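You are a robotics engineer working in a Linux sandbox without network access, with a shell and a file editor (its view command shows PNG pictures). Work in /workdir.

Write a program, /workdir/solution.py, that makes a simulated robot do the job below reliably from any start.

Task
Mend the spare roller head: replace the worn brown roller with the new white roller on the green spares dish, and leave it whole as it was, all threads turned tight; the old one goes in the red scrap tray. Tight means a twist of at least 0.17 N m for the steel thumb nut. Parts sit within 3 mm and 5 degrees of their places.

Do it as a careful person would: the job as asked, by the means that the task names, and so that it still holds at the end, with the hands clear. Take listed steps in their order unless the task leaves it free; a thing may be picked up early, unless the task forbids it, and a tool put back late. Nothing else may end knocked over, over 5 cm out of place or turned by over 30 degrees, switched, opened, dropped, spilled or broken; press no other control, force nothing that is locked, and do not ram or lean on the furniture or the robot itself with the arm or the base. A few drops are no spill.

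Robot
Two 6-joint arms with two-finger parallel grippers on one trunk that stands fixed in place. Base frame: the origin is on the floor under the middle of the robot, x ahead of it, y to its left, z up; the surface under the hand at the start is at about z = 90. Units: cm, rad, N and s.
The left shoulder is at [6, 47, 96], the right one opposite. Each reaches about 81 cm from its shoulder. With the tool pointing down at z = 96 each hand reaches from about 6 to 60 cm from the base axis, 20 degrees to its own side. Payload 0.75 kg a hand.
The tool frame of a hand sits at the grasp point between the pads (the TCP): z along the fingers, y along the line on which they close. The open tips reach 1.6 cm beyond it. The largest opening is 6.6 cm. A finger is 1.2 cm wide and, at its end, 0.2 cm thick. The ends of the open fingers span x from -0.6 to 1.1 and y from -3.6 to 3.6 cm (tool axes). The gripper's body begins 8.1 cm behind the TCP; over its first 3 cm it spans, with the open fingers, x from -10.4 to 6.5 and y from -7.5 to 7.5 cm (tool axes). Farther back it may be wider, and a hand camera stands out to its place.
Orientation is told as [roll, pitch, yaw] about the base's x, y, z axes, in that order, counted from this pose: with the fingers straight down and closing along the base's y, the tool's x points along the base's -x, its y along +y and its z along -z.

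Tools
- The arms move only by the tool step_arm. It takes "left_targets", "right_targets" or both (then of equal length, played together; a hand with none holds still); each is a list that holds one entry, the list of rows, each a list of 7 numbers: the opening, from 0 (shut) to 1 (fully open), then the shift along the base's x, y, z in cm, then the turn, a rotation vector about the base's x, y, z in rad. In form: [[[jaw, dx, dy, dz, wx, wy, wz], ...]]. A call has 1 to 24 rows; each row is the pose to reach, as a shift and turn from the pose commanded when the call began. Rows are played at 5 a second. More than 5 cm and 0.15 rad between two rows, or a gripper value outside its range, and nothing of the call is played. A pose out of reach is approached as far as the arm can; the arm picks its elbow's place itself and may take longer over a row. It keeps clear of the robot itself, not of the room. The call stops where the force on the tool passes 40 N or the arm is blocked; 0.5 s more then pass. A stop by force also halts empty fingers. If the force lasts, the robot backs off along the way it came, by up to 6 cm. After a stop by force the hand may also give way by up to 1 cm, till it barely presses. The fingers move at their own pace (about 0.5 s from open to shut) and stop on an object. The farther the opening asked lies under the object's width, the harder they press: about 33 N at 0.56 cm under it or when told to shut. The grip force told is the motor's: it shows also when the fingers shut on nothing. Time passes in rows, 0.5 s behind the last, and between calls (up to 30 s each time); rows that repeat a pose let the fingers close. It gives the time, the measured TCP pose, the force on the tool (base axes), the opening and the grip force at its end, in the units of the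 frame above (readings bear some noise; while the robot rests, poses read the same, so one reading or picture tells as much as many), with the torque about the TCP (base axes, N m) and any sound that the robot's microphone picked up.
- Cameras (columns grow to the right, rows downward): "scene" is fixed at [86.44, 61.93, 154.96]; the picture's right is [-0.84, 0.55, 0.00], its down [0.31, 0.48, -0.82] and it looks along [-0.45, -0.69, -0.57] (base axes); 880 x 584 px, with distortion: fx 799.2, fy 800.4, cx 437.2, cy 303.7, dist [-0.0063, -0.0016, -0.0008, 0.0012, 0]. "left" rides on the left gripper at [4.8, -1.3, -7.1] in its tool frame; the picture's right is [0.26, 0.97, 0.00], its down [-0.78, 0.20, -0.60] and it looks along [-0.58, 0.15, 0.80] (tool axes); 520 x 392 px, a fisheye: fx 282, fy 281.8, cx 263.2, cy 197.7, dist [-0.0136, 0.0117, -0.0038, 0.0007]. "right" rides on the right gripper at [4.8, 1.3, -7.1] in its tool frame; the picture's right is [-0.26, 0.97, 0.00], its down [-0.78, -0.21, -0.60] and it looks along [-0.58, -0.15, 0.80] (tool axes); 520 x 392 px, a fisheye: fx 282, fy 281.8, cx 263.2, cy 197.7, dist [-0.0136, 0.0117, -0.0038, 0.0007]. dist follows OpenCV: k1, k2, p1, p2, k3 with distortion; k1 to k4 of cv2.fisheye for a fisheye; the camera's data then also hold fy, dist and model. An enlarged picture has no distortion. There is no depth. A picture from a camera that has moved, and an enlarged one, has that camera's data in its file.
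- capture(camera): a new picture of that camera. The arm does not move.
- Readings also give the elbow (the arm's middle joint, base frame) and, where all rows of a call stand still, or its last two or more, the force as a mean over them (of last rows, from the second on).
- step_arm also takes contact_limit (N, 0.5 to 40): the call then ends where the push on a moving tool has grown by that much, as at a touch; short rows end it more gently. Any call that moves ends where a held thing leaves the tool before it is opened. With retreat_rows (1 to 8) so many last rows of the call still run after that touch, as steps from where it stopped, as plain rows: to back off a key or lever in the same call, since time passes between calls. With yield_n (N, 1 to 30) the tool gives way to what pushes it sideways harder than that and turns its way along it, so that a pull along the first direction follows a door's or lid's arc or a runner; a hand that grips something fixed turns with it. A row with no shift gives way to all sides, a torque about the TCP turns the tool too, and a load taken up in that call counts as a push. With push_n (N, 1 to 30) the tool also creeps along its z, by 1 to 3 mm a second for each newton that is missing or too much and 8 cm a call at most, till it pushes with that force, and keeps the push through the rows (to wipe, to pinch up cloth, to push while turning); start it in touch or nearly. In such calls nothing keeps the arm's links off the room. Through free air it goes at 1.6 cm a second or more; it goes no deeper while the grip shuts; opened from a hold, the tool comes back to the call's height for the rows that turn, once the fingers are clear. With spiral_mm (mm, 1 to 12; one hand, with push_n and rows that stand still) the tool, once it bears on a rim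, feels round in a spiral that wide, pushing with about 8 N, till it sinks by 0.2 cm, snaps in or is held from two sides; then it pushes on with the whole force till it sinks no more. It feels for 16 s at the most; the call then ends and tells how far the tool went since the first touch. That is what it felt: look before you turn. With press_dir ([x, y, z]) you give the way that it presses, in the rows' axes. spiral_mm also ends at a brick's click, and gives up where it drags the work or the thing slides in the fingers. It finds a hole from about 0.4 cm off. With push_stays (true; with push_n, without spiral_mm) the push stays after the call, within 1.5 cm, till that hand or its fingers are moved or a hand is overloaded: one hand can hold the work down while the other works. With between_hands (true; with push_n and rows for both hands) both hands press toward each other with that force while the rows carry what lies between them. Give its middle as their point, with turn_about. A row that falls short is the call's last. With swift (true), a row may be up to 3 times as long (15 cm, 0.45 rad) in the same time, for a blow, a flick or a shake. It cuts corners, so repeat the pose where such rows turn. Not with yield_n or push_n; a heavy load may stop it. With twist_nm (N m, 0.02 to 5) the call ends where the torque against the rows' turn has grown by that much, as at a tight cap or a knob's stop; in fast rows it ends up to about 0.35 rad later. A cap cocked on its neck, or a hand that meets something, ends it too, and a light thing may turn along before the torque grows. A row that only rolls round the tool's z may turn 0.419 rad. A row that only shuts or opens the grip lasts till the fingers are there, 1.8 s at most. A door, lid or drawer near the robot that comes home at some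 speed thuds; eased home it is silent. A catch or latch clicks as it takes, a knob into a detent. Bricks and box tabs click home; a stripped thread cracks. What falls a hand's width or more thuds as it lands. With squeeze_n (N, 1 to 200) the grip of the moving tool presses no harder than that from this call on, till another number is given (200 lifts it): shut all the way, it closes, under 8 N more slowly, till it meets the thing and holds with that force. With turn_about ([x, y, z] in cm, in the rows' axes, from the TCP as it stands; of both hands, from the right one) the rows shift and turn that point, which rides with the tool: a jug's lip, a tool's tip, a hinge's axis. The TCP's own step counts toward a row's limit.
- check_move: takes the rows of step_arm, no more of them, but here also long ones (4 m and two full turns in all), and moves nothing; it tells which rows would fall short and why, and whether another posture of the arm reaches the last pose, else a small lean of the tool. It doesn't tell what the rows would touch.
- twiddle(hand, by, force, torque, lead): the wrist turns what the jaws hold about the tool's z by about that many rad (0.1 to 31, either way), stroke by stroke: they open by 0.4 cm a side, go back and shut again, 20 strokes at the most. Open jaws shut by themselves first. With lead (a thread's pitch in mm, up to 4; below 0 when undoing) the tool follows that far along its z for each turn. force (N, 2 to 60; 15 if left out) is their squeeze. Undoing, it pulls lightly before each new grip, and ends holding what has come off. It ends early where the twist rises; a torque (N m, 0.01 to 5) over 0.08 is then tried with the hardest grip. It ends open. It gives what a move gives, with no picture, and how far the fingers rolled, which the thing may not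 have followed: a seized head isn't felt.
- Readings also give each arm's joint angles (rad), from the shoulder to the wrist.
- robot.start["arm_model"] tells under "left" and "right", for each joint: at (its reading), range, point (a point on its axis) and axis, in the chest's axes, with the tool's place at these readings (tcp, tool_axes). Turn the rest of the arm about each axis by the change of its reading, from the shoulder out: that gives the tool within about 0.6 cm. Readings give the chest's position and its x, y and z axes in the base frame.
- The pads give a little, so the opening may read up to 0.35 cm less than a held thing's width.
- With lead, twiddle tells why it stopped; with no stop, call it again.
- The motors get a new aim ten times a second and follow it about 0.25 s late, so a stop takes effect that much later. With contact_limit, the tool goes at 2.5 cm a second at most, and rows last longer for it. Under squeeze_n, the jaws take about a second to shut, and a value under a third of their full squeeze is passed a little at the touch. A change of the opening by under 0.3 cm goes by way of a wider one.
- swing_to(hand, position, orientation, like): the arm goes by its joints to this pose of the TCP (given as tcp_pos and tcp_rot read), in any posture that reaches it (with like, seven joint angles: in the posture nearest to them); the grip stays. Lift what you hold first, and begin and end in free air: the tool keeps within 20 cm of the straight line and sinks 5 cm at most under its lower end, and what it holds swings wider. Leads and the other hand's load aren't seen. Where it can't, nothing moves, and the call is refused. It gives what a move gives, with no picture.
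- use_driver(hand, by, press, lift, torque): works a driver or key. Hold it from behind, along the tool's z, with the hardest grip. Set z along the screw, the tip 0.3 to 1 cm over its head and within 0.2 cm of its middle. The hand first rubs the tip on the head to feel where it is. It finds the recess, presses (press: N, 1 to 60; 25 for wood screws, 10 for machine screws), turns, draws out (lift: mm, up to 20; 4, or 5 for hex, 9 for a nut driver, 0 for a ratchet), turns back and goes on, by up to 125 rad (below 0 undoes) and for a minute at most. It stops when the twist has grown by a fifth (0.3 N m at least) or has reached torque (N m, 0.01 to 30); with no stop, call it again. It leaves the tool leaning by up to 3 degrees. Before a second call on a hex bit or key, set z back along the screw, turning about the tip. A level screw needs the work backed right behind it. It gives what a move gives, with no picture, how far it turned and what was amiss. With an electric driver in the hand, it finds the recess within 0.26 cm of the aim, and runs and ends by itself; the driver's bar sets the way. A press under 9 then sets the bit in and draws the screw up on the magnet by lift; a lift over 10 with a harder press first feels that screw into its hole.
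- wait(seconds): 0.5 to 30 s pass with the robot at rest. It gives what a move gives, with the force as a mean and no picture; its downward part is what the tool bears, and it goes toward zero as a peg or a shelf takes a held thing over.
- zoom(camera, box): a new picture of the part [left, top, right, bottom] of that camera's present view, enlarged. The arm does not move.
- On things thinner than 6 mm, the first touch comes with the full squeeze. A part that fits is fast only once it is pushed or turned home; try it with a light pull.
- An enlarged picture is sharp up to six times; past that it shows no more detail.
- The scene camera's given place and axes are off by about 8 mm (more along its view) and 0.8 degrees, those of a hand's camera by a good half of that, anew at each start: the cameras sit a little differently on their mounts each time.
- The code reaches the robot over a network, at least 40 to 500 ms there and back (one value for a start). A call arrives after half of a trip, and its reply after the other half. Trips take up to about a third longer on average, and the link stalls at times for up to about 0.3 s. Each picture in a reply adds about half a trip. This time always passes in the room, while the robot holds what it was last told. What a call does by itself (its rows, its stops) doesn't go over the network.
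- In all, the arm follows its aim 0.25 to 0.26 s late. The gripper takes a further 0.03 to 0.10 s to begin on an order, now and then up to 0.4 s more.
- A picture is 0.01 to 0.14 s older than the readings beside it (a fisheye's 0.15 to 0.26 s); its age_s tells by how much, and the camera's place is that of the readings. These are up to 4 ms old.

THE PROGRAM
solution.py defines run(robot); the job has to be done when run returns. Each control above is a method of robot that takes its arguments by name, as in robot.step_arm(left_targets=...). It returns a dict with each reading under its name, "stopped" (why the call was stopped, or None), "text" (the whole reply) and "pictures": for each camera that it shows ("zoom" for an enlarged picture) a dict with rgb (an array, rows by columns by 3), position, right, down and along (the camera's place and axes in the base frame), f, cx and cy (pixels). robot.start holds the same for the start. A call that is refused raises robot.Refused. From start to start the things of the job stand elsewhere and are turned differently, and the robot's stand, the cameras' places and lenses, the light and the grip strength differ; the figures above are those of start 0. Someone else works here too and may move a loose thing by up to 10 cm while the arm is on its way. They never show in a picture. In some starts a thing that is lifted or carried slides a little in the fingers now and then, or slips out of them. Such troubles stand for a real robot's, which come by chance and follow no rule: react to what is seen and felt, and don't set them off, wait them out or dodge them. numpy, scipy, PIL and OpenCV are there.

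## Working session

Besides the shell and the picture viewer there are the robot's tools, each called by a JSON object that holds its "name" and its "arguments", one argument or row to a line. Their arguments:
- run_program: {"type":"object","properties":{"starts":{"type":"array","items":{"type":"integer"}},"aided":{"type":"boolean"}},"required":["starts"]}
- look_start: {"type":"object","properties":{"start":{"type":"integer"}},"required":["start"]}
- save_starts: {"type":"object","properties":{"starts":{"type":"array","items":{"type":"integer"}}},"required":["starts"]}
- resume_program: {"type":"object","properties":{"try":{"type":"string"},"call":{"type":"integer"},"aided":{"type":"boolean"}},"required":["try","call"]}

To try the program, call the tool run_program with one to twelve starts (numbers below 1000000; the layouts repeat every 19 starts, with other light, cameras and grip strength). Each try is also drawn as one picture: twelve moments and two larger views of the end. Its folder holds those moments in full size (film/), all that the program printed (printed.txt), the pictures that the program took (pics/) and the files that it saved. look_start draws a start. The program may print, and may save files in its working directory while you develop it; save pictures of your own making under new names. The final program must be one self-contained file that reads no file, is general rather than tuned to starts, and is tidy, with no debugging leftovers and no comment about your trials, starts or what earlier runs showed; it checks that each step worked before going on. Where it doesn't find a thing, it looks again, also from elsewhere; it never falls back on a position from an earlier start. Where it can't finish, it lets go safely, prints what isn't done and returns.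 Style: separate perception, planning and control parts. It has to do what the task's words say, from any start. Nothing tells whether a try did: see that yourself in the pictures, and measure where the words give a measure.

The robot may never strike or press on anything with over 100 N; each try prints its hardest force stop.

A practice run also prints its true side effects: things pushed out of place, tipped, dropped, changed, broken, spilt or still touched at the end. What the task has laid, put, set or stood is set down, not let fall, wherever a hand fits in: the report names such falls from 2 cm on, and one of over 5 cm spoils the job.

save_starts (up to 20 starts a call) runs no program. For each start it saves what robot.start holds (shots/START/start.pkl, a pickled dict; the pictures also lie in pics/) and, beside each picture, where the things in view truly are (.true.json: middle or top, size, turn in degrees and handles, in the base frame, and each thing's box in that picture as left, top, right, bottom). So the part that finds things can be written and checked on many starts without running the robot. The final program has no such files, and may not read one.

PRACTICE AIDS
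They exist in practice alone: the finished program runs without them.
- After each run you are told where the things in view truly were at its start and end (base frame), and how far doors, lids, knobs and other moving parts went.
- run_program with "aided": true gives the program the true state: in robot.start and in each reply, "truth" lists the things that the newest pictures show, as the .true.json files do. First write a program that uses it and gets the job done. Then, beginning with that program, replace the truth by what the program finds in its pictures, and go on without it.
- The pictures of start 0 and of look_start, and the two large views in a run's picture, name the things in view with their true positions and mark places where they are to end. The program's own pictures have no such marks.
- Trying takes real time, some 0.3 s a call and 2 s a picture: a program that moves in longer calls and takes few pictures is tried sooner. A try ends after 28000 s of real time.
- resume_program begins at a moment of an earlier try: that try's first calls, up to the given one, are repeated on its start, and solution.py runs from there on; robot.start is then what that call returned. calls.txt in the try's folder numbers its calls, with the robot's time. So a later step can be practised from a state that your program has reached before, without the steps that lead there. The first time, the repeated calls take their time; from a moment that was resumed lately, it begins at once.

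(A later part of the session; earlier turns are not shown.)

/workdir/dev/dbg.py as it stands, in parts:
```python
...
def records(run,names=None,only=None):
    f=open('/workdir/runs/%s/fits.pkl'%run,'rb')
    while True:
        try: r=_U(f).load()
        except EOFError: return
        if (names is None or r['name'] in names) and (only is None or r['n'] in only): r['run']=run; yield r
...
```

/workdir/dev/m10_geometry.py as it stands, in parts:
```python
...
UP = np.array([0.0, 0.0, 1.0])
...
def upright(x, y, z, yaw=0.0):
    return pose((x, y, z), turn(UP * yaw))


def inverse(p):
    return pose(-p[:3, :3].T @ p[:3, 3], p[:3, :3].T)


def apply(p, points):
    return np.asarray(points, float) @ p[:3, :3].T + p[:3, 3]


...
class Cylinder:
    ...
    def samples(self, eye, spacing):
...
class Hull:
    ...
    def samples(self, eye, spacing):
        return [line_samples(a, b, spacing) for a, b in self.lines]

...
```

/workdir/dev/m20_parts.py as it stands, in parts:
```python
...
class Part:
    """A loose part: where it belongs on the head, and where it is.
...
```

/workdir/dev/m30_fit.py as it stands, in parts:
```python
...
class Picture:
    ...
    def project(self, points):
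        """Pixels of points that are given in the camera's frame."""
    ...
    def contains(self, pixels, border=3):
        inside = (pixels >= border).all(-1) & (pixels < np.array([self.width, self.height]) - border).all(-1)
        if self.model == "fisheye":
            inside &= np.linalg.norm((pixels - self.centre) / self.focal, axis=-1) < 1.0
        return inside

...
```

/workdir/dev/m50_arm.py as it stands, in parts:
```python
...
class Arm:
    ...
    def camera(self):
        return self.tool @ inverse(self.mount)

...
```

View /workdir/v/a.png

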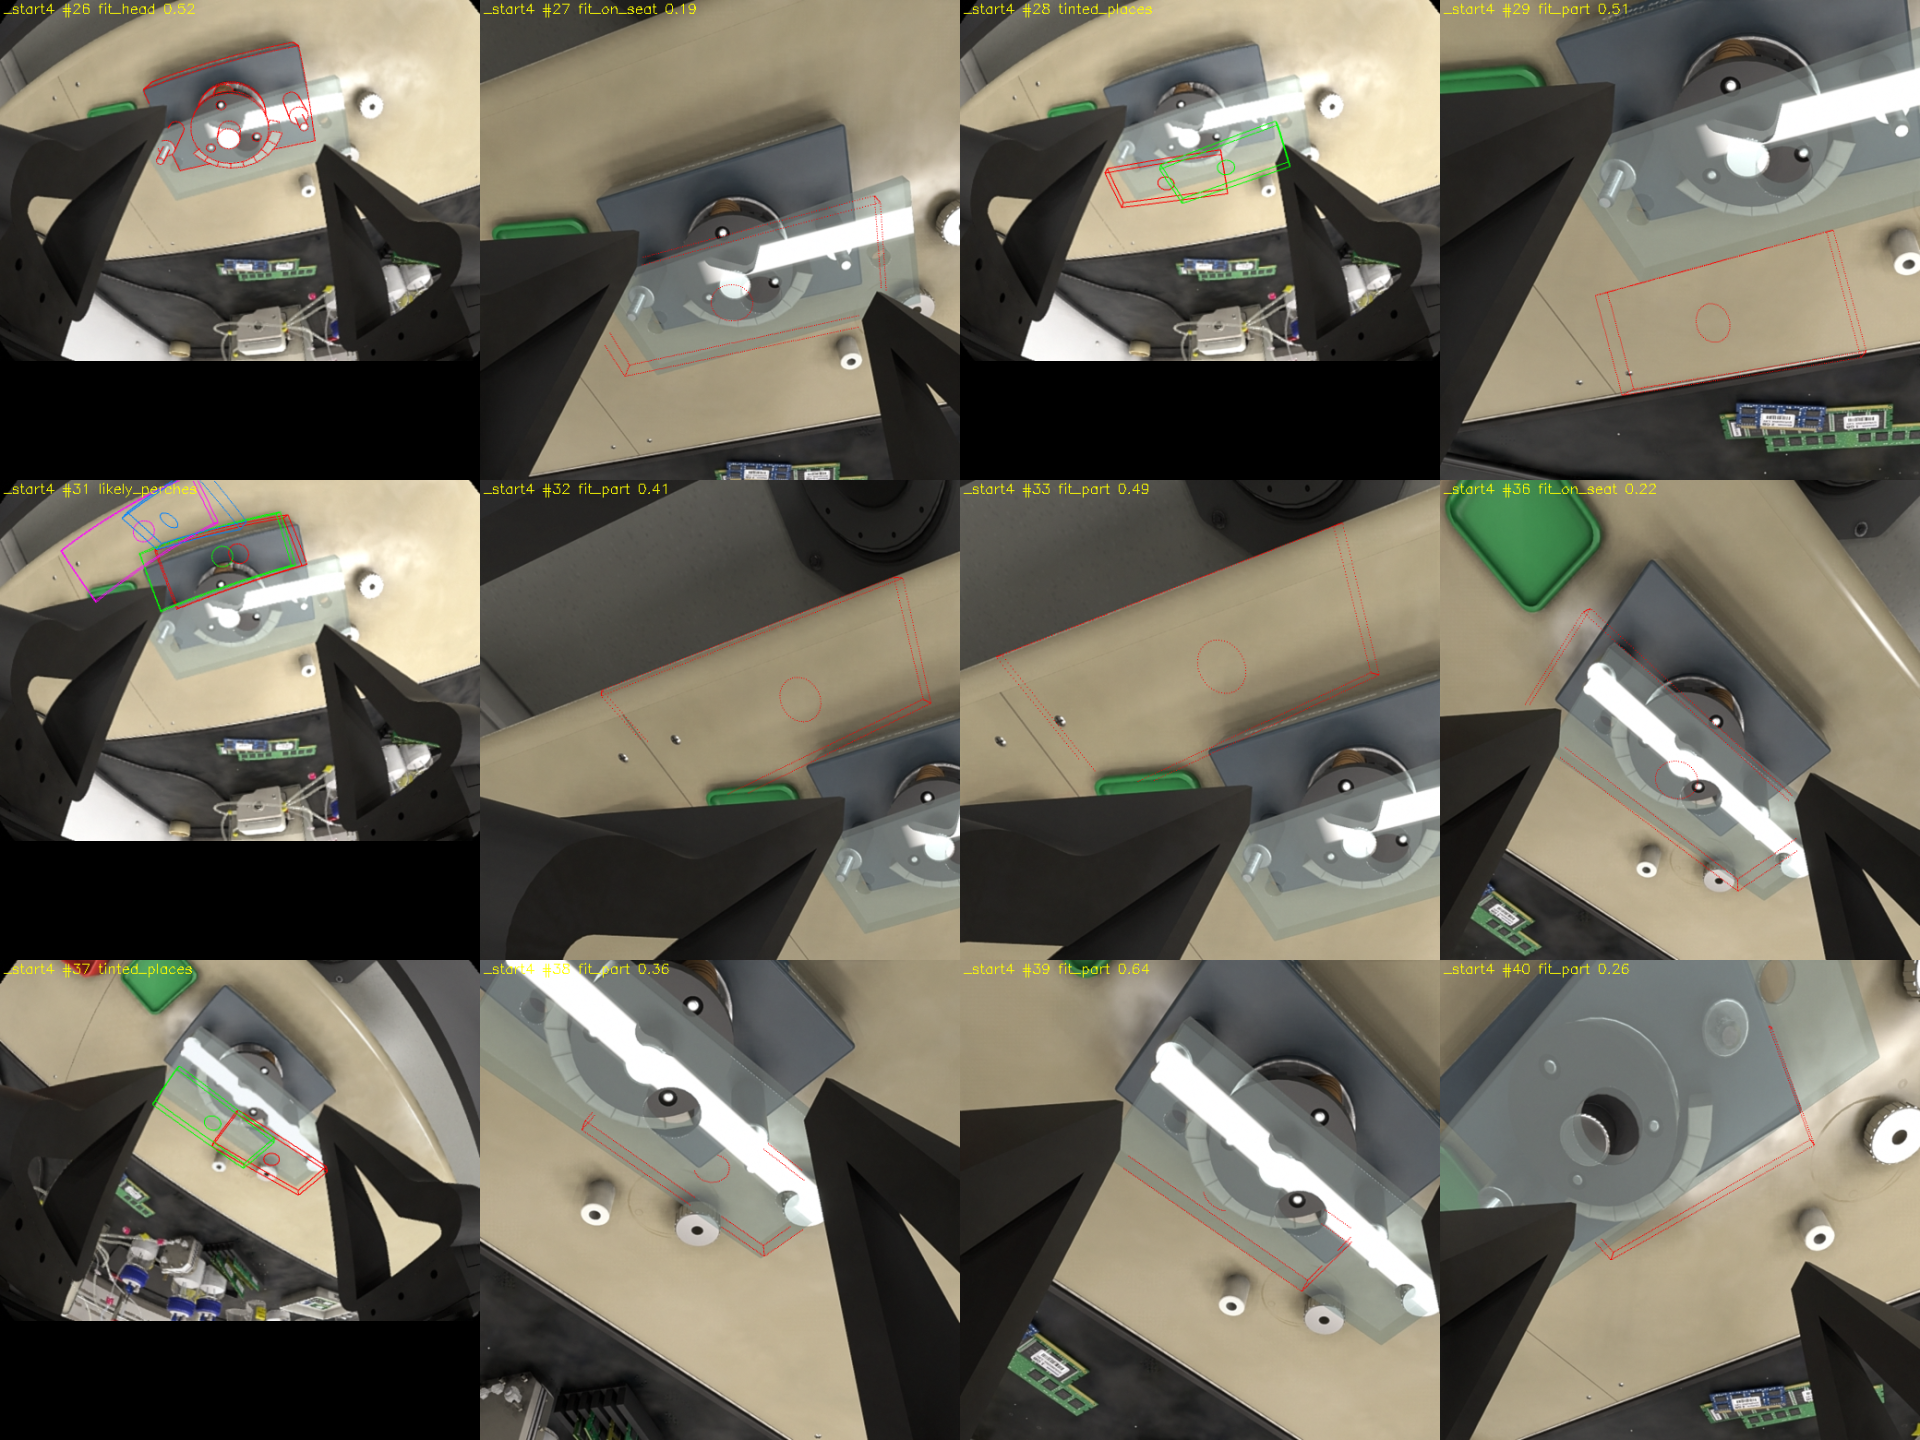

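```bash
cd /workdir/dev && cat > t9.py <<'E'
exec(open('dbg.py').read())
import time
Part.__setstate__=lambda s,d:(s.__dict__.update(d),s.__dict__.update(rims=np.concatenate([p for so in s.shape() for p,_ in so.samples(UP,0.1)])))[0]
out=[]
for run in ('029_start4','027_start18','027_start14','029_start8','029_start11','029_start14','029_start18','027_start2','027_start10'):
    head=None; k=0
    for r in records(run,['likely_perches','tinted_places']):
        v=r['args'][0]
        if r['name']=='likely_perches' and not isinstance(r['args'][1],Cover): continue
        tr=[t for t in r['truth'][1] if 'cover' in t['name']]; hd=[t for t in r['truth'][1] if 'head' in t['name'].split()[-1]]
        if not tr or not hd: continue
        c=np.array(tr[0]['centre']); h=upright(*hd[0]['centre'][:2],90,np.radians(hd[0]['yaw']+90))
        if np.linalg.norm((c-h[:3,3])[:2])>14 or not v.picture.contains(v.picture.project(apply(inverse(v.camera),c)),30): continue
        if any(np.abs(v.camera-o[2].camera).max()<1.0 for o in out if o[0]==run): continue
        k+=1
        if k<=7: out.append((run,r['n'],v,h,c,tr[0]['tilt']))
for o in out: print(o[0],o[1],o[4]-o[3][:3,3],o[5],o[2].camera[:3,3]-o[3][:3,3])
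pickle.dump([(a,b,(v.picture.__dict__,v.camera,v.others),h,c,t) for a,b,v,h,c,t in out],open('/tmp/perch.pkl','wb'))
E
python3 t9.py
```

```text
029_start4 28 [0.  1.3 8.9] 0 [-8.295  2.715 23.681]
029_start4 37 [0.  1.3 8.9] 0 [-7.888 -4.635 24.42 ]
029_start4 41 [0.  1.3 8.9] 0 [-6.012  7.598 29.641]
029_start4 49 [0.  1.3 8.9] 0 [-12.56    2.458  29.14 ]
029_start4 52 [0.  1.3 8.9] 0 [-10.495  20.817  30.166]
029_start4 53 [0.  1.3 8.9] 0 [-6.449 -1.981 25.099]
027_start18 52 [6.8 5.5 2. ] 37 [-7.831  2.032 22.721]
027_start18 63 [6.8 5.5 2. ] 37 [-6.277 -5.639 22.591]
027_start14 97 [ 2.  13.5  1.7] 28 [-7.705  2.417 23.22 ]
027_start14 109 [ 2.  13.5  1.7] 28 [-6.849 -6.113 23.438]
029_start8 74 [ 6.1 10.6  1.4] 8 [-2.813 12.512 29.013]
029_start14 37 [6.6 7.1 1.4] 21 [-1.07   8.192 29.371]
029_start14 42 [6.6 7.1 1.4] 21 [-8.513  2.044 23.395]
029_start14 56 [6.6 7.1 1.4] 21 [-6.528 -6.116 23.163]
029_start14 58 [6.6 7.1 1.4] 21 [-0.352  7.078 28.953]
029_start14 60 [6.6 7.1 1.4] 21 [ 0.52  10.199 29.185]
029_start14 62 [6.6 7.1 1.4] 21 [-10.12   -0.667  28.853]
029_start14 64 [6.6 7.1 1.4] 21 [-5.083 -5.635 26.983]
```

```bash
cd /workdir; wc -l dev/m*.py dev/x_*.py; cat dev/build.sh
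```

```text
   236 dev/m10_geometry.py
   177 dev/m20_parts.py
   181 dev/m30_fit.py
    68 dev/m35_find.py
   216 dev/m36_view.py
   213 dev/m38_eye.py
   276 dev/m40_plan.py
   321 dev/m50_arm.py
   367 dev/m60_hand.py
   262 dev/m70_job.py
    13 dev/mont.py
    83 dev/x_common.py
    23 dev/x_drop.py
    28 dev/x_roll.py
     1 dev/x_short.py
     7 dev/x_t.py
  2472 total
#!/bin/bash
# build.sh [extra.py]: concatenates the modules (and an experiment) into solution.py
cd /workdir/dev; cat m[0-9]*.py $1 > ../solution.py; python3 -m py_compile ../solution.py && echo built
```

```bash
cd /workdir/dev; cat m70_job.py
```

```text
# ======================================================================================
# Control: the job. Each step goes on from what is known, so it can be repeated after a setback.
# ======================================================================================

TRIES = 8
LIKELY = 0.66
SEAT_TOLERANCE, NUT_TOLERANCE = 0.2, 0.36


class Job:
    def __init__(self, robot):
        link, self.scene = Link(robot), Scene()
        self.hands = [Hand(link, side, self.scene) for side in ("left", "right")]
        self.arms = [hand.arm for hand in self.hands]

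    def steps(self):
        scene = self.scene
        yield "find the head, the new roller and the scrap tray", self.survey
        for part in (*scene.nuts, scene.cover, scene.plate):
            yield f"take the {part.name} off", partial(self.take_off, part)
        yield "put the worn roller in the scrap tray", self.scrap
        for part in (scene.new, scene.plate, scene.cover):
            yield f"put the {part.name} on", partial(self.put_on, part)
        for nut in reversed(scene.nuts):
            yield "screw the thumb nut on tight", partial(self.fasten, nut)
        yield "check that the worn roller is in the scrap tray", self.scrap

    def work(self):
        """Do the steps in turn; return what is left undone."""
        steps = list(self.steps())
        for index, (task, step) in enumerate(steps):
            say('STEP', index, task)
            trouble = self.persist(step)
            if trouble:
                return [f"{task} ({trouble})"] + [task for task, _ in steps[index + 1:]]
        return []

    def persist(self, step):
        """Try a step several times; return the last setback if it never works."""
        for attempt in range(TRIES):
            try:
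                self.recover()
                if attempt and attempt % 2 == 0:
                    self.clear_way_for(None)
                return step()
            except Setback as setback:
                say('SETBACK', setback)
                trouble = setback
        return trouble

    def recover(self):
        """Get both hands empty and open, and find the head again if it has gone."""
        for hand in self.hands:
            hand.open_if_empty()
        if self.scene.head_lost and self.scene.head is not None:
            self.find_head()
        for hand in self.hands:
            if hand.arm.load:
                hand.park()

    def finish(self):
        """Put down what is still held, and take the hands away."""
        for hand in sorted(self.hands, key=lambda hand: hand.resting):
            for _ in range(TRIES):
                try:
                    hand.open_if_empty()
                    if hand.arm.load:
                        hand.park()
                    hand.rest()
                    break
                except Setback as setback:
                    print(f"Taking the {hand.arm.side} hand away: {setback}")

    # ---- choosing a hand ----

    def clear_way_for(self, arm):
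        for hand in self.hands:
            if hand.arm is not arm:
                hand.rest()

    def hand_of(self, arm, calibrated=True):
        """An arm's hand, ready to work, with the other one out of its way."""
        self.clear_way_for(arm)
        hand = self.hands[self.arms.index(arm)]
        if calibrated and not arm.calibration.lessons:
            hand.calibrate()
        return hand

    def hand_for(self, point):
        """The hand that works best at a point; the one at work is preferred."""
        return self.hand_of(min(self.hands, key=lambda hand: effort(hand.arm, point) + 0.15 * hand.resting).arm)

    # ---- finding things ----

    def sweep(self, middle, calibrated=True):
        """Bring the hands to look at the bench, first around a point and then all along; yield each when it is there."""
        points = lookout_points(self.scene.site(), middle)
        for hand in sorted(self.hands, key=lambda hand: (not can_look_at(hand.arm, points[0]), hand.resting)):
            for point in [point for point in points if can_look_at(hand.arm, point)]:
                self.hand_of(hand.arm, calibrated).look_from(lookout(hand.arm, point))
                yield hand
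            points = [point for point in points if not can_look_at(hand.arm, point)]

    def find_head(self):
        scene = self.scene
        for hand in self.sweep(scene.site(), calibrated=False):
            if hand.eye.spot_head():
                scene.head_lost = False
                if hand.arm.calibration.lessons and not hand.arm.load:
                    hand.look_at_head()
                    hand.eye.sight_head()
                return
        raise Setback("the roller head is nowhere to be seen")

    def survey(self):
        scene, finds = self.scene, []
        if scene.head is None:
            self.find_head()
        for count, hand in enumerate(self.sweep(scene.site())):
            view = hand.eye.view(scene.new.contrast)
            if scene.tray is None:
                scene.tray = find_tray(view)
            if scene.new.lost and not any(score > LIKELY for score, _ in finds):
                finds += hand.eye.spot_part(scene.new, view)
            if count >= 5 and scene.tray is not None and self.confirm(scene.new, finds, LIKELY):
                return
        if scene.tray is None or not self.confirm(scene.new, finds, 0.4):
            raise Setback("the new roller or the scrap tray is nowhere to be seen")

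    def find_tray(self):
        """Look at the tray anew; return the hand that sees it."""
        for hand in self.sweep(self.scene.tray[:3, 3]):
            if hand.eye.sight_tray():
                return hand
        raise Setback("the scrap tray is nowhere to be seen")

    def confirm(self, part, finds, least):
        """Take a closer look at the best of some finds, while they score enough; tell whether the part is found."""
        def worth(find):
            return find[0] - 0.15 * sum(np.linalg.norm(part.middle(find[1]) - miss) < 1.5 for miss in part.misses)

        while part.lost:
            finds.sort(key=worth)
            if not finds or worth(finds[-1]) < least:
                return False
            part.place = finds.pop()[1]
            hand = self.hand_for(part.place[:3, 3])
            hand.look_from(viewpoint(hand.arm, part.middle(part.place), 7, 2.0))
            hand.eye.sight_part(part, 0.5)
        return True

    def locate(self, part):
        """Look for a part that has been moved or has fallen: on the head, then on the bench around."""
        scene, finds = self.scene, []
        if not part.lost:
            return
        last, part.seated = scene.place_of(part)[:3, 3], False
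        part.place = pose(last)
        if np.linalg.norm((last - scene.site())[:2]) < 10:
            for yaw in (0.0, 1.0):
                hand = self.hand_for(scene.site())
                hand.look_at_head(yaw)
                if hand.eye.sight_seat(part):
                    return
                finds += hand.eye.spot_part(part, hand.eye.view(part.contrast), on_head=True)
                if self.confirm(part, finds, LIKELY):
                    return
        for hand in self.sweep(last):
            finds += hand.eye.spot_part(part, hand.eye.view(part.contrast))
            if self.confirm(part, finds, LIKELY):
                return
        if not self.confirm(part, finds, 0.4):
            part.place = pose(last)
            raise Setback(f"the {part.name} is nowhere to be seen")

    # ---- moving parts ----

    def stand_up(self, part):
        """Make sure that a part is seated or stands on the bench; if it has toppled, turn it up bit by bit."""
        for _ in range(6):
            self.locate(part)
            if self.scene.stands(part):
                return
            hand = self.hand_for(part.place[:3, 3])
            hand.take(part)
            hand.park()
        raise Setback(f"the {part.name} does not stand up")

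    def fetch(self, part, point, goals_for):
        """Get a part into the hand that can best bring it to a point; return that hand."""
        arm, spot = plan_carry(self.arms, self.scene, part, point)
        if spot is not None:
            helper = self.hand_of(next(other for other in self.arms if other is not arm))
            helper.take(part, rest_goals(helper.arm, part, spot))
            helper.park(spot)
        hand = self.hand_of(arm)
        hand.take(part, goals_for(arm))
        return hand

    def take_off(self, part):
        self.stand_up(part)
        if part.seated:
            hand = self.hand_for(self.scene.place_of(part)[:3, 3])
            if isinstance(part, Nut):
                hand.unscrew(part)
            else:
                hand.take(part)
            hand.park()

    def pick_out_worn_roller(self):
        hand = self.hand_for(self.scene.site())
        for yaw in (0.0, 0.7, -0.7):
            hand.look_at_head(yaw)
            if hand.eye.sight_worn_roller():
                return
        raise Setback("no brown roller is to be seen in the head")

    def scrap(self):
        scene = self.scene
        if scene.worn is None:
            self.pick_out_worn_roller()
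        worn, hand = scene.worn, self.find_tray()
        if scene.in_tray(worn):
            hand.eye.sight_part(worn)
        self.locate(worn)
        if not scene.in_tray(worn):
            floor = apply(scene.tray, UP * TRAY_FLOOR)
            self.fetch(worn, floor, lambda arm: rest_goals(arm, worn, floor, worn.tilts)).put_in_tray()

    def put_on(self, part):
        scene = self.scene
        self.stand_up(part)
        if not part.seated or part.rise > SEAT_TOLERANCE:
            hand = self.fetch(part, (scene.head @ part.seat)[:3, 3] + UP * 2, lambda _: seat_goals(scene, part))
            hand.fit_on()
            if not hand.eye.sight_seat(part) or part.rise > SEAT_TOLERANCE:
                part.lost = True
                raise Setback(f"the {part.name} does not sit in its place")

    def fasten(self, nut):
        scene = self.scene
        seat = (scene.head @ nut.seat)[:3, 3]
        self.stand_up(nut)
        if not nut.seated:
            self.fetch(nut, seat, lambda _: seat_goals(scene, nut)).start_thread()
        hand = self.hand_for(seat)
        resists = hand.run_down(nut)
        hand.look_at_nut(nut)
        if nut.rise > NUT_TOLERANCE:
            self.take_off(nut)
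            raise Setback("a thumb nut has stuck on its stud" if resists else "a thumb nut has not caught its thread")
        if not hand.tighten(nut):
            raise Setback("a thumb nut does not get tight")


def run(robot):
    job = Job(robot)
    undone = job.work()
    job.finish()
    print("Not done: " + "; ".join(undone) if undone else "The roller head is mended.")
```

```bash
cd /workdir/dev; cat m60_hand.py
```

```text
# ======================================================================================
# Control: one hand's work with the parts
# ======================================================================================

NUT_PITCH, THREAD_LENGTH = 0.1, 0.6
WRIST_RANGE = 2.8
STROKE_RISE = NUT_PITCH * WRIST_RANGE / np.pi
LIGHT_SQUEEZE = 14
SEATING_TWIST = 0.12
TIGHT_READING = 0.25  # the 0.17 N m asked for, and the wrist's friction


class Hand:
    def __init__(self, link, side, scene):
        self.arm, self.scene = Arm(link, side), scene
        self.eye = Eye(self.arm, scene)
        self.resting = False

    # ---- moving and looking ----

    def go(self, target):
        """Go to a pose without touching anything; a load is carried low."""
        arm, scene, self.resting = self.arm, self.scene, False
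        if not arm.aim_known:
            if arm.tool[2, 3] < SAFE_Z:
                arm.travel(overhead(arm, arm.tool), pace=1.5, free=False)
            arm.swing(arm.aim)
        error = pose_error(target, arm.tool)
        if np.linalg.norm(error[:2]) < 1.5 and np.linalg.norm(error[3:]) < 0.5:
            arm.travel(target)
        elif arm.load and not scene.head_lost and abs(roll_of(arm, target) - arm.joints[5]) < 2.8:
            arm.travel(*low_route(arm, scene, target), pace=2.5)
        else:
            arm.travel(*high_route(arm, target))
        self.check_load()

    def check_load(self):
        if self.arm.has_lost_load():
            raise Setback(f"the {self.arm.load.name} slipped out of the fingers")

    def check_hold(self):
        if not self.eye.sight_load():
            raise Setback(f"the {self.arm.load.name} does not sit well in the fingers")

    def open_if_empty(self):
        arm = self.arm
        if arm.has_lost_load():
            arm.load.lost, arm.load.place, arm.load = True, self.load_place(), None
        if not arm.load and arm.jaw == 0:
            arm.release(opening_for(arm.opening))

    def rest(self):
        arm = self.arm
        if not self.resting:
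            if arm.tool[2, 3] < SAFE_Z + 5:
                self.go(within_reach(arm, raised(arm.tool, SAFE_Z + 6 - arm.tool[2, 3])))
            arm.swing(rest_pose(arm))
            self.resting = True

    def look_from(self, target):
        if not self.arm.load:
            self.arm.jaw = FULL_OPENING
        self.go(off_wall(target, self.scene.site()))

    def look_at_head(self, yaw=0.0):
        """Go where the camera sees the whole head."""
        middle = apply(self.scene.head, UP * BLOCK_TOP)
        self.look_from(viewpoint(self.arm, middle, 13, 3.5, 0.6 * bearing(self.arm, middle) + yaw))

    def calibrate(self):
        """Find out how the camera sits on the hand, and then how the arm's readings err."""
        arm, fits = self.arm, []
        side = self.scene.head[:3, 3] * (1, 0, 1) + (2, 0.55 * arm.shoulder[1], 0)
        self.look_from(viewpoint(arm, side, 22, yaw=0.0))
        for target in backdrops(arm, self.eye.view()):
            self.look_from(target)
            fits.append(self.eye.sight_fingers())
            say('mount', arm.side, fits[-1].support, as_vector(inverse(arm.mount) @ fits[-1].place))
            if fits[-1].support > 0.92:
                break
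        if not fits or best_fit(fits).support < 0.75:
            raise Setback(f"the {arm.side} camera does not make out the fingers")
        arm.mount = best_fit(fits).place
        for yaw in (0.4, 0.0):
            self.look_at_head(yaw)
            self.eye.sight_head()

    # ---- taking and putting ----

    def hover_over(self, part, goals, above):
        """Go above a part and take a close look at it; return the tool's pose to grip it in."""
        arm, scene = self.arm, self.scene
        for _ in range(4):
            expected, hold = scene.place_of(part), plan_grasp(arm, scene, part, goals)
            arm.jaw = opening_for(grip_of(part, expected)[1])
            self.go(within_reach(arm, drawn_back(expected @ inverse(hold), above)))
            if part.seated:
                self.eye.sight_head()
            elif not self.eye.sight_part(part):
                raise Setback(f"the {part.name} is not where it was")
            change = pose_error(scene.place_of(part), expected)
            if goals and abs(tilt_of(scene.place_of(part)) - tilt_of(expected)) > 0.4:
                raise Setback(f"the {part.name} has toppled")
            if np.linalg.norm(change[:3]) < 0.7 and np.linalg.norm(change[3:]) < 0.2:
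                return scene.place_of(part) @ inverse(hold)
        raise Setback(f"the {part.name} does not lie still")

    def take(self, part, goals=()):
        """Pick a part up, in a way that suits one of some goals."""
        arm, scene = self.arm, self.scene
        above = part.height + 0.8 + part.radius / 3 * (not scene.stands(part))
        target = self.hover_over(part, goals, above)
        width = grip_of(part, scene.place_of(part))[1]
        arm.settle(within_reach(arm, drawn_back(target, above - 0.4), LEAST_ELBOW), across=0.3, height=0.8, tries=2)
        scene.head_touched |= part.seated
        arm.travel(target, pace=1.0)
        arm.settle(target, across=0.15)
        arm.shut()
        say('   gripped', part.name, arm.opening, arm.value('grasp_force'))
        if abs(arm.opening - width + 0.1) > 0.3:
            part.lost = True
            raise Setback(f"the fingers missed the {part.name}")
        if not self.lift(part):
            raise Setback(f"the {part.name} does not lift")

    def lift(self, part):
        """Raise the gripped part clear of its pins or stud; if it is held back, let go and tell so."""
        arm, start, place = self.arm, self.arm.tool, self.scene.place_of(part)
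        rise, was_seated = BENCH_Z + part.entry_z + 0.8 - place[2, 3] if part.seated else 1.0, part.seated
        arm.load, arm.hold, arm.held_width = part, inverse(start) @ place, arm.opening
        part.seated, part.place, part.misses = False, None, []
        if isinstance(part, Cover):
            arm.hold[1, 3] = 0
        asked = risen = 0.0
        while risen < rise - 0.4:
            asked = min(asked + 1.4, max(rise + 0.3, asked + 0.5))
            arm.travel(within_reach(arm, raised(start, asked), LEAST_ELBOW), pace=0.5, free=False)
            say('   lifted', (arm.tool - start)[:3, 3], 'of %.2f' % rise, arm.value('contact_force'), arm.opening)
            self.check_load()
            risen = arm.tool[2, 3] - start[2, 3]
            if asked - risen > (0.7 if arm.value("contact_force")[2] < -12 else 1.8):
                arm.travel(start, pace=0.5, free=False)
                arm.load, part.seated, part.place = None, was_seated, place
                arm.release(opening_for(arm.opening))
                return False
        part.rise = 0.0
        self.check_hold()
        return True

    def load_place(self):
        return self.arm.tool @ self.arm.hold

    def choose(self, goals):
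        """The place, of some goals, that suits the way the load is held."""
        arm = self.arm
        cost, goal = plan_release(arm, self.scene.obstacles(arm.load), arm.load, arm.hold, opening_for(arm.opening), goals)
        say('   release cost %.2f roll %.2f tilt %.2f' % (cost, roll_of(arm, goal.place @ inverse(arm.hold)), tilt_of(goal.place)))
        return goal.place

    def tool_for(self, place, height=0.0):
        """The tool's pose that holds the load at some height above a place."""
        return within_reach(self.arm, raised(place, height) @ inverse(self.arm.hold), LEAST_ELBOW)

    def bear_down(self):
        """Lower the load until it stands on something."""
        for _ in range(7):
            went = self.arm.press(self.arm.hold[:3, 3], 0.6)
            say('   went %.2f' % went)
            self.check_load()
            if went < 0.2:
                return
        raise Setback(f"nothing bears the {self.arm.load.name}")

    def let_go(self):
        arm, part, seen = self.arm, self.arm.load, self.load_place()
        arm.load, part.place = None, levelled(seen) if tilt_of(seen) < 0.3 else seen
        arm.release(min(arm.opening + 1.3, FULL_OPENING))
        arm.travel(within_reach(arm, raised(arm.tool, part.height + 1.0)), pace=1.0)

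    def bring_over(self, point, height):
        """Carry the load to some height above a point; return the pose that it is to have on that point."""
        place = self.choose(rest_goals(self.arm, self.arm.load, point, self.arm.load.tilts))
        self.go(self.tool_for(place, height))
        return place

    def set_down(self, place):
        arm, part = self.arm, self.arm.load
        self.eye.sight_load()
        arm.travel(self.tool_for(place, 0.3), pace=0.8)
        self.bear_down()
        say('   down', pose_error(self.load_place(), place))
        if self.load_place()[2, 3] > place[2, 3] + 0.7:
            self.scene.bare &= distance_to(place[:3, 3]) > 2
            raise Setback(f"something is under the {part.name}")
        self.let_go()
        if not self.eye.sight_part(part):
            raise Setback(f"the {part.name} did not stay where it was put")

    def park(self, spot=None):
        """Put the load down on a free place of the bench: the one given, or one nearby."""
        arm, part = self.arm, self.arm.load
        spot = parking_spot(arm, self.scene, part, arm.tool[:3, 3]) if spot is None else spot
        place = self.bring_over(spot, CARRY_HEIGHT)
        if self.eye.vivid_share(spot, part.radius + 1.0) > 0.2:
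            raise Setback(f"the place for the {part.name} is taken")
        self.set_down(place)

    def put_in_tray(self):
        floor = apply(self.scene.tray, UP * TRAY_FLOOR)
        place = self.bring_over(floor, 3.6)
        if self.eye.vivid_share(floor, 3.0) < 0.75:
            raise Setback("the scrap tray is not where it was")
        self.set_down(place)

    def slip_on(self):
        """Find the pins or studs with the load's holes."""
        arm, scene, part = self.arm, self.scene, self.arm.load
        on_head = inverse(scene.head) @ raised(self.choose(seat_goals(scene, part)), part.entry_z - part.seat_z)
        for attempt in range(6):
            if attempt % 2 == 0:
                self.go(self.tool_for(scene.head @ on_head, 1.2))
                self.eye.sight_head()
                self.check_hold()
            entry, point = scene.head @ on_head, arm.hold[:3, 3]
            scene.head_touched = True
            arm.settle(self.tool_for(entry, 0.3), point, across=0.08, height=0.15, yaw=0.008)
            say('   hover', as_vector(inverse(entry) @ self.load_place()))
            arm.feel_around(point, entry[:3, 3] - UP * 0.4, 0.3 + 0.04 * attempt)
            say('   felt ', as_vector(inverse(entry) @ self.load_place()))
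            self.check_load()
            if self.load_place()[2, 3] < entry[2, 3] - 0.2:
                return
            arm.steer(arm.fine_change(UP * 0.4, point), free=False)
        raise Setback(f"the {part.name} does not go on")

    def gap(self):
        return self.load_place()[2, 3] - BENCH_Z - self.arm.load.seat_z

    def fit_on(self):
        """Put the load on its pins or studs, and all the way down."""
        arm, part = self.arm, self.arm.load
        self.slip_on()
        for _ in range(5):
            point, gap = arm.hold[:3, 3], self.gap()
            say('   gap %.2f' % gap, arm.value('contact_force'))
            if gap < 0.15:
                break
            arm.travel(raised(arm.tool, -min(gap, 1.0)), pace=0.4, free=False)
            if self.gap() > max(gap - 0.4, 0.15):
                arm.feel_around(point, apply(arm.tool, point) - UP * 0.5, 0.35)
        self.bear_down()
        self.eye.sight_load()
        say('   gap %.2f' % self.gap())
        if self.gap() > 0.3:
            raise Setback(f"the {part.name} does not go all the way down")
        self.let_go()
        part.seated = True

    # ---- thumb nuts ----

    def nut_pose(self, nut, higher=0.0):
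        """The tool on a nut's axis, leaning no more than the arm needs."""
        seat = (self.scene.head @ nut.seat)[:3, 3]
        lean = lean_for(self.arm, seat + UP * (nut.entry_z - nut.seat_z + nut.top_grip[0] + PAD[2]), NUT_ELBOW)
        return hand_pose(self.arm, seat + UP * (nut.rise + nut.top_grip[0] + 0.5 * lean + higher), lean, PAD)

    def look_at_nut(self, nut):
        self.arm.jaw = opening_for(nut.top_grip[1])
        self.go(within_reach(self.arm, self.nut_pose(nut, 2.3)))
        if not self.eye.sight_seat(nut):
            nut.seated, nut.lost, nut.place = False, True, self.scene.head @ nut.seat
            raise Setback("a thumb nut is not on its stud")

    def reach_for_nut(self, nut):
        self.arm.settle(within_reach(self.arm, self.nut_pose(nut, 1.9), LEAST_ELBOW), across=0.3, height=0.8, tries=2)
        self.scene.head_touched = True
        self.arm.travel(self.nut_pose(nut), pace=1.0)
        self.arm.settle(self.nut_pose(nut), across=0.15)

    def as_rolled(self, target):
        """A pose turned about the pads' middle to where the wrist is rolled now."""
        return target @ pose(PAD) @ upright(0, 0, 0, yaw_of(inverse(target) @ self.arm.tool)) @ pose(-PAD)

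    def wind_back(self, nut, wrist):
        """Open, and roll the wrist to an angle while the tool comes back onto the nut's axis."""
        arm, target = self.arm, self.nut_pose(nut)
        rest, command = arm.aim_for(np.zeros(6)), arm.command_for(arm.correction(self.as_rolled(target), PAD))
        aims = [rest] * 3 + course(rest, arm.reading_at(command), 2.0) + arm.rolled(command, wrist - arm.joints[5])
        arm.move(aims, [arm.jaw] + [4.4] * (len(aims) - 1))
        arm.settle(self.as_rolled(target), across=0.2, height=0.22, yaw=1.0, tries=3)

    def stroke(self, nut, angle, bias, squeeze, twist=None, step=ROLL_STEP):
        """Grip a nut and roll the wrist, pulling up by `bias`; tell whether the twist rose to the one given."""
        arm = self.arm
        command = arm.command_for(np.zeros(6)) + arm.fine_change(UP * bias)
        aims = arm.rolled(command, angle, step)
        arm.move([arm.aim, arm.reading_at(command)], [0.0, 0.0], squeeze_n=squeeze)
        if abs(arm.opening - nut.top_grip[1]) > 0.4:
            raise Setback("the fingers missed a thumb nut")
        before, limit = arm.joints[5], {"twist_nm": twist} if twist else {}
        say('   grip', pose_error(arm.tool @ pose(PAD), self.nut_pose(nut) @ pose(PAD))[:3], arm.opening, arm.value('torque'))
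        stopped = arm.send(aims, **limit)
        say('   stroke %.2f' % (arm.joints[5] - before), pose_error(arm.tool @ pose(PAD), self.nut_pose(nut) @ pose(PAD))[:3], arm.opening, arm.value('contact_force'), arm.value('torque'), stopped and stopped[:100])
        travel = NUT_PITCH * (arm.joints[5] - before) / (2 * np.pi)
        nut.rise, nut.undone = np.clip(np.array([nut.rise, nut.undone]) + travel, 0, THREAD_LENGTH)
        if stopped and not (twist and "torque" in stopped):
            raise Setback(f"the {arm.side} arm was {stopped}")
        return bool(stopped)

    def unscrew(self, nut):
        """Undo a nut until it lifts off its stud."""
        arm = self.arm
        self.look_at_nut(nut)
        self.reach_for_nut(nut)
        strokes = (THREAD_LENGTH - max(nut.rise - 0.2, 0)) / STROKE_RISE + 0.5
        for count in range(1, 13):
            self.wind_back(nut, -WRIST_RANGE)
            if count == 1:
                self.stroke(nut, 0.6, 0.0, FULL_SQUEEZE)
            self.stroke(nut, WRIST_RANGE - arm.joints[5], 0.1 if nut.rise < 0.35 else -0.2, LIGHT_SQUEEZE)
            if count >= strokes:
                self.wind_back(nut, 0.0)
                arm.shut()
                if self.lift(nut):
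                    return
        raise Setback("a thumb nut does not come off")

    def start_thread(self):
        """Put the nut in the fingers on its stud and give it its first turn."""
        arm, nut = self.arm, self.arm.load
        self.slip_on()
        arm.press(arm.hold[:3, 3], 0.4)
        say('   on stud %.2f' % self.gap())
        arm.load, nut.seated, nut.rise, nut.undone = None, True, THREAD_LENGTH, THREAD_LENGTH
        self.stroke(nut, -WRIST_RANGE - arm.joints[5], -0.6, LIGHT_SQUEEZE)
        self.wind_back(nut, 0.0)

    def run_down(self, nut):
        """Turn a nut until it resists, at first fast and lightly, then slowly and firmly; tell whether it does."""
        self.look_at_nut(nut)
        self.reach_for_nut(nut)
        while min(nut.undone, nut.rise + 0.15) > 2 * STROKE_RISE:
            self.wind_back(nut, WRIST_RANGE)
            if self.stroke(nut, -2 * WRIST_RANGE, -0.2, LIGHT_SQUEEZE, SEATING_TWIST):
                break
        for _ in range(6):
            self.wind_back(nut, 1.75)
            resists = self.stroke(nut, -3.5, -0.1, FULL_SQUEEZE, SEATING_TWIST, 0.148)
            if resists:
                break
        self.wind_back(nut, 0.0)
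        return resists

    def tighten(self, nut):
        """Give a seated nut short turns with the hardest grip; tell whether the twist rose far enough."""
        arm, nut.rise = self.arm, 0.0
        self.reach_for_nut(nut)
        for _ in range(4):
            self.stroke(nut, -0.39, 0.0, FULL_SQUEEZE, step=0.1)
            twist = -arm.value("torque") @ arm.tool[:3, 2]
            say('   twist %.3f' % twist)
            self.wind_back(nut, 0.0)
            if twist > TIGHT_READING:
                return True
        return False
```

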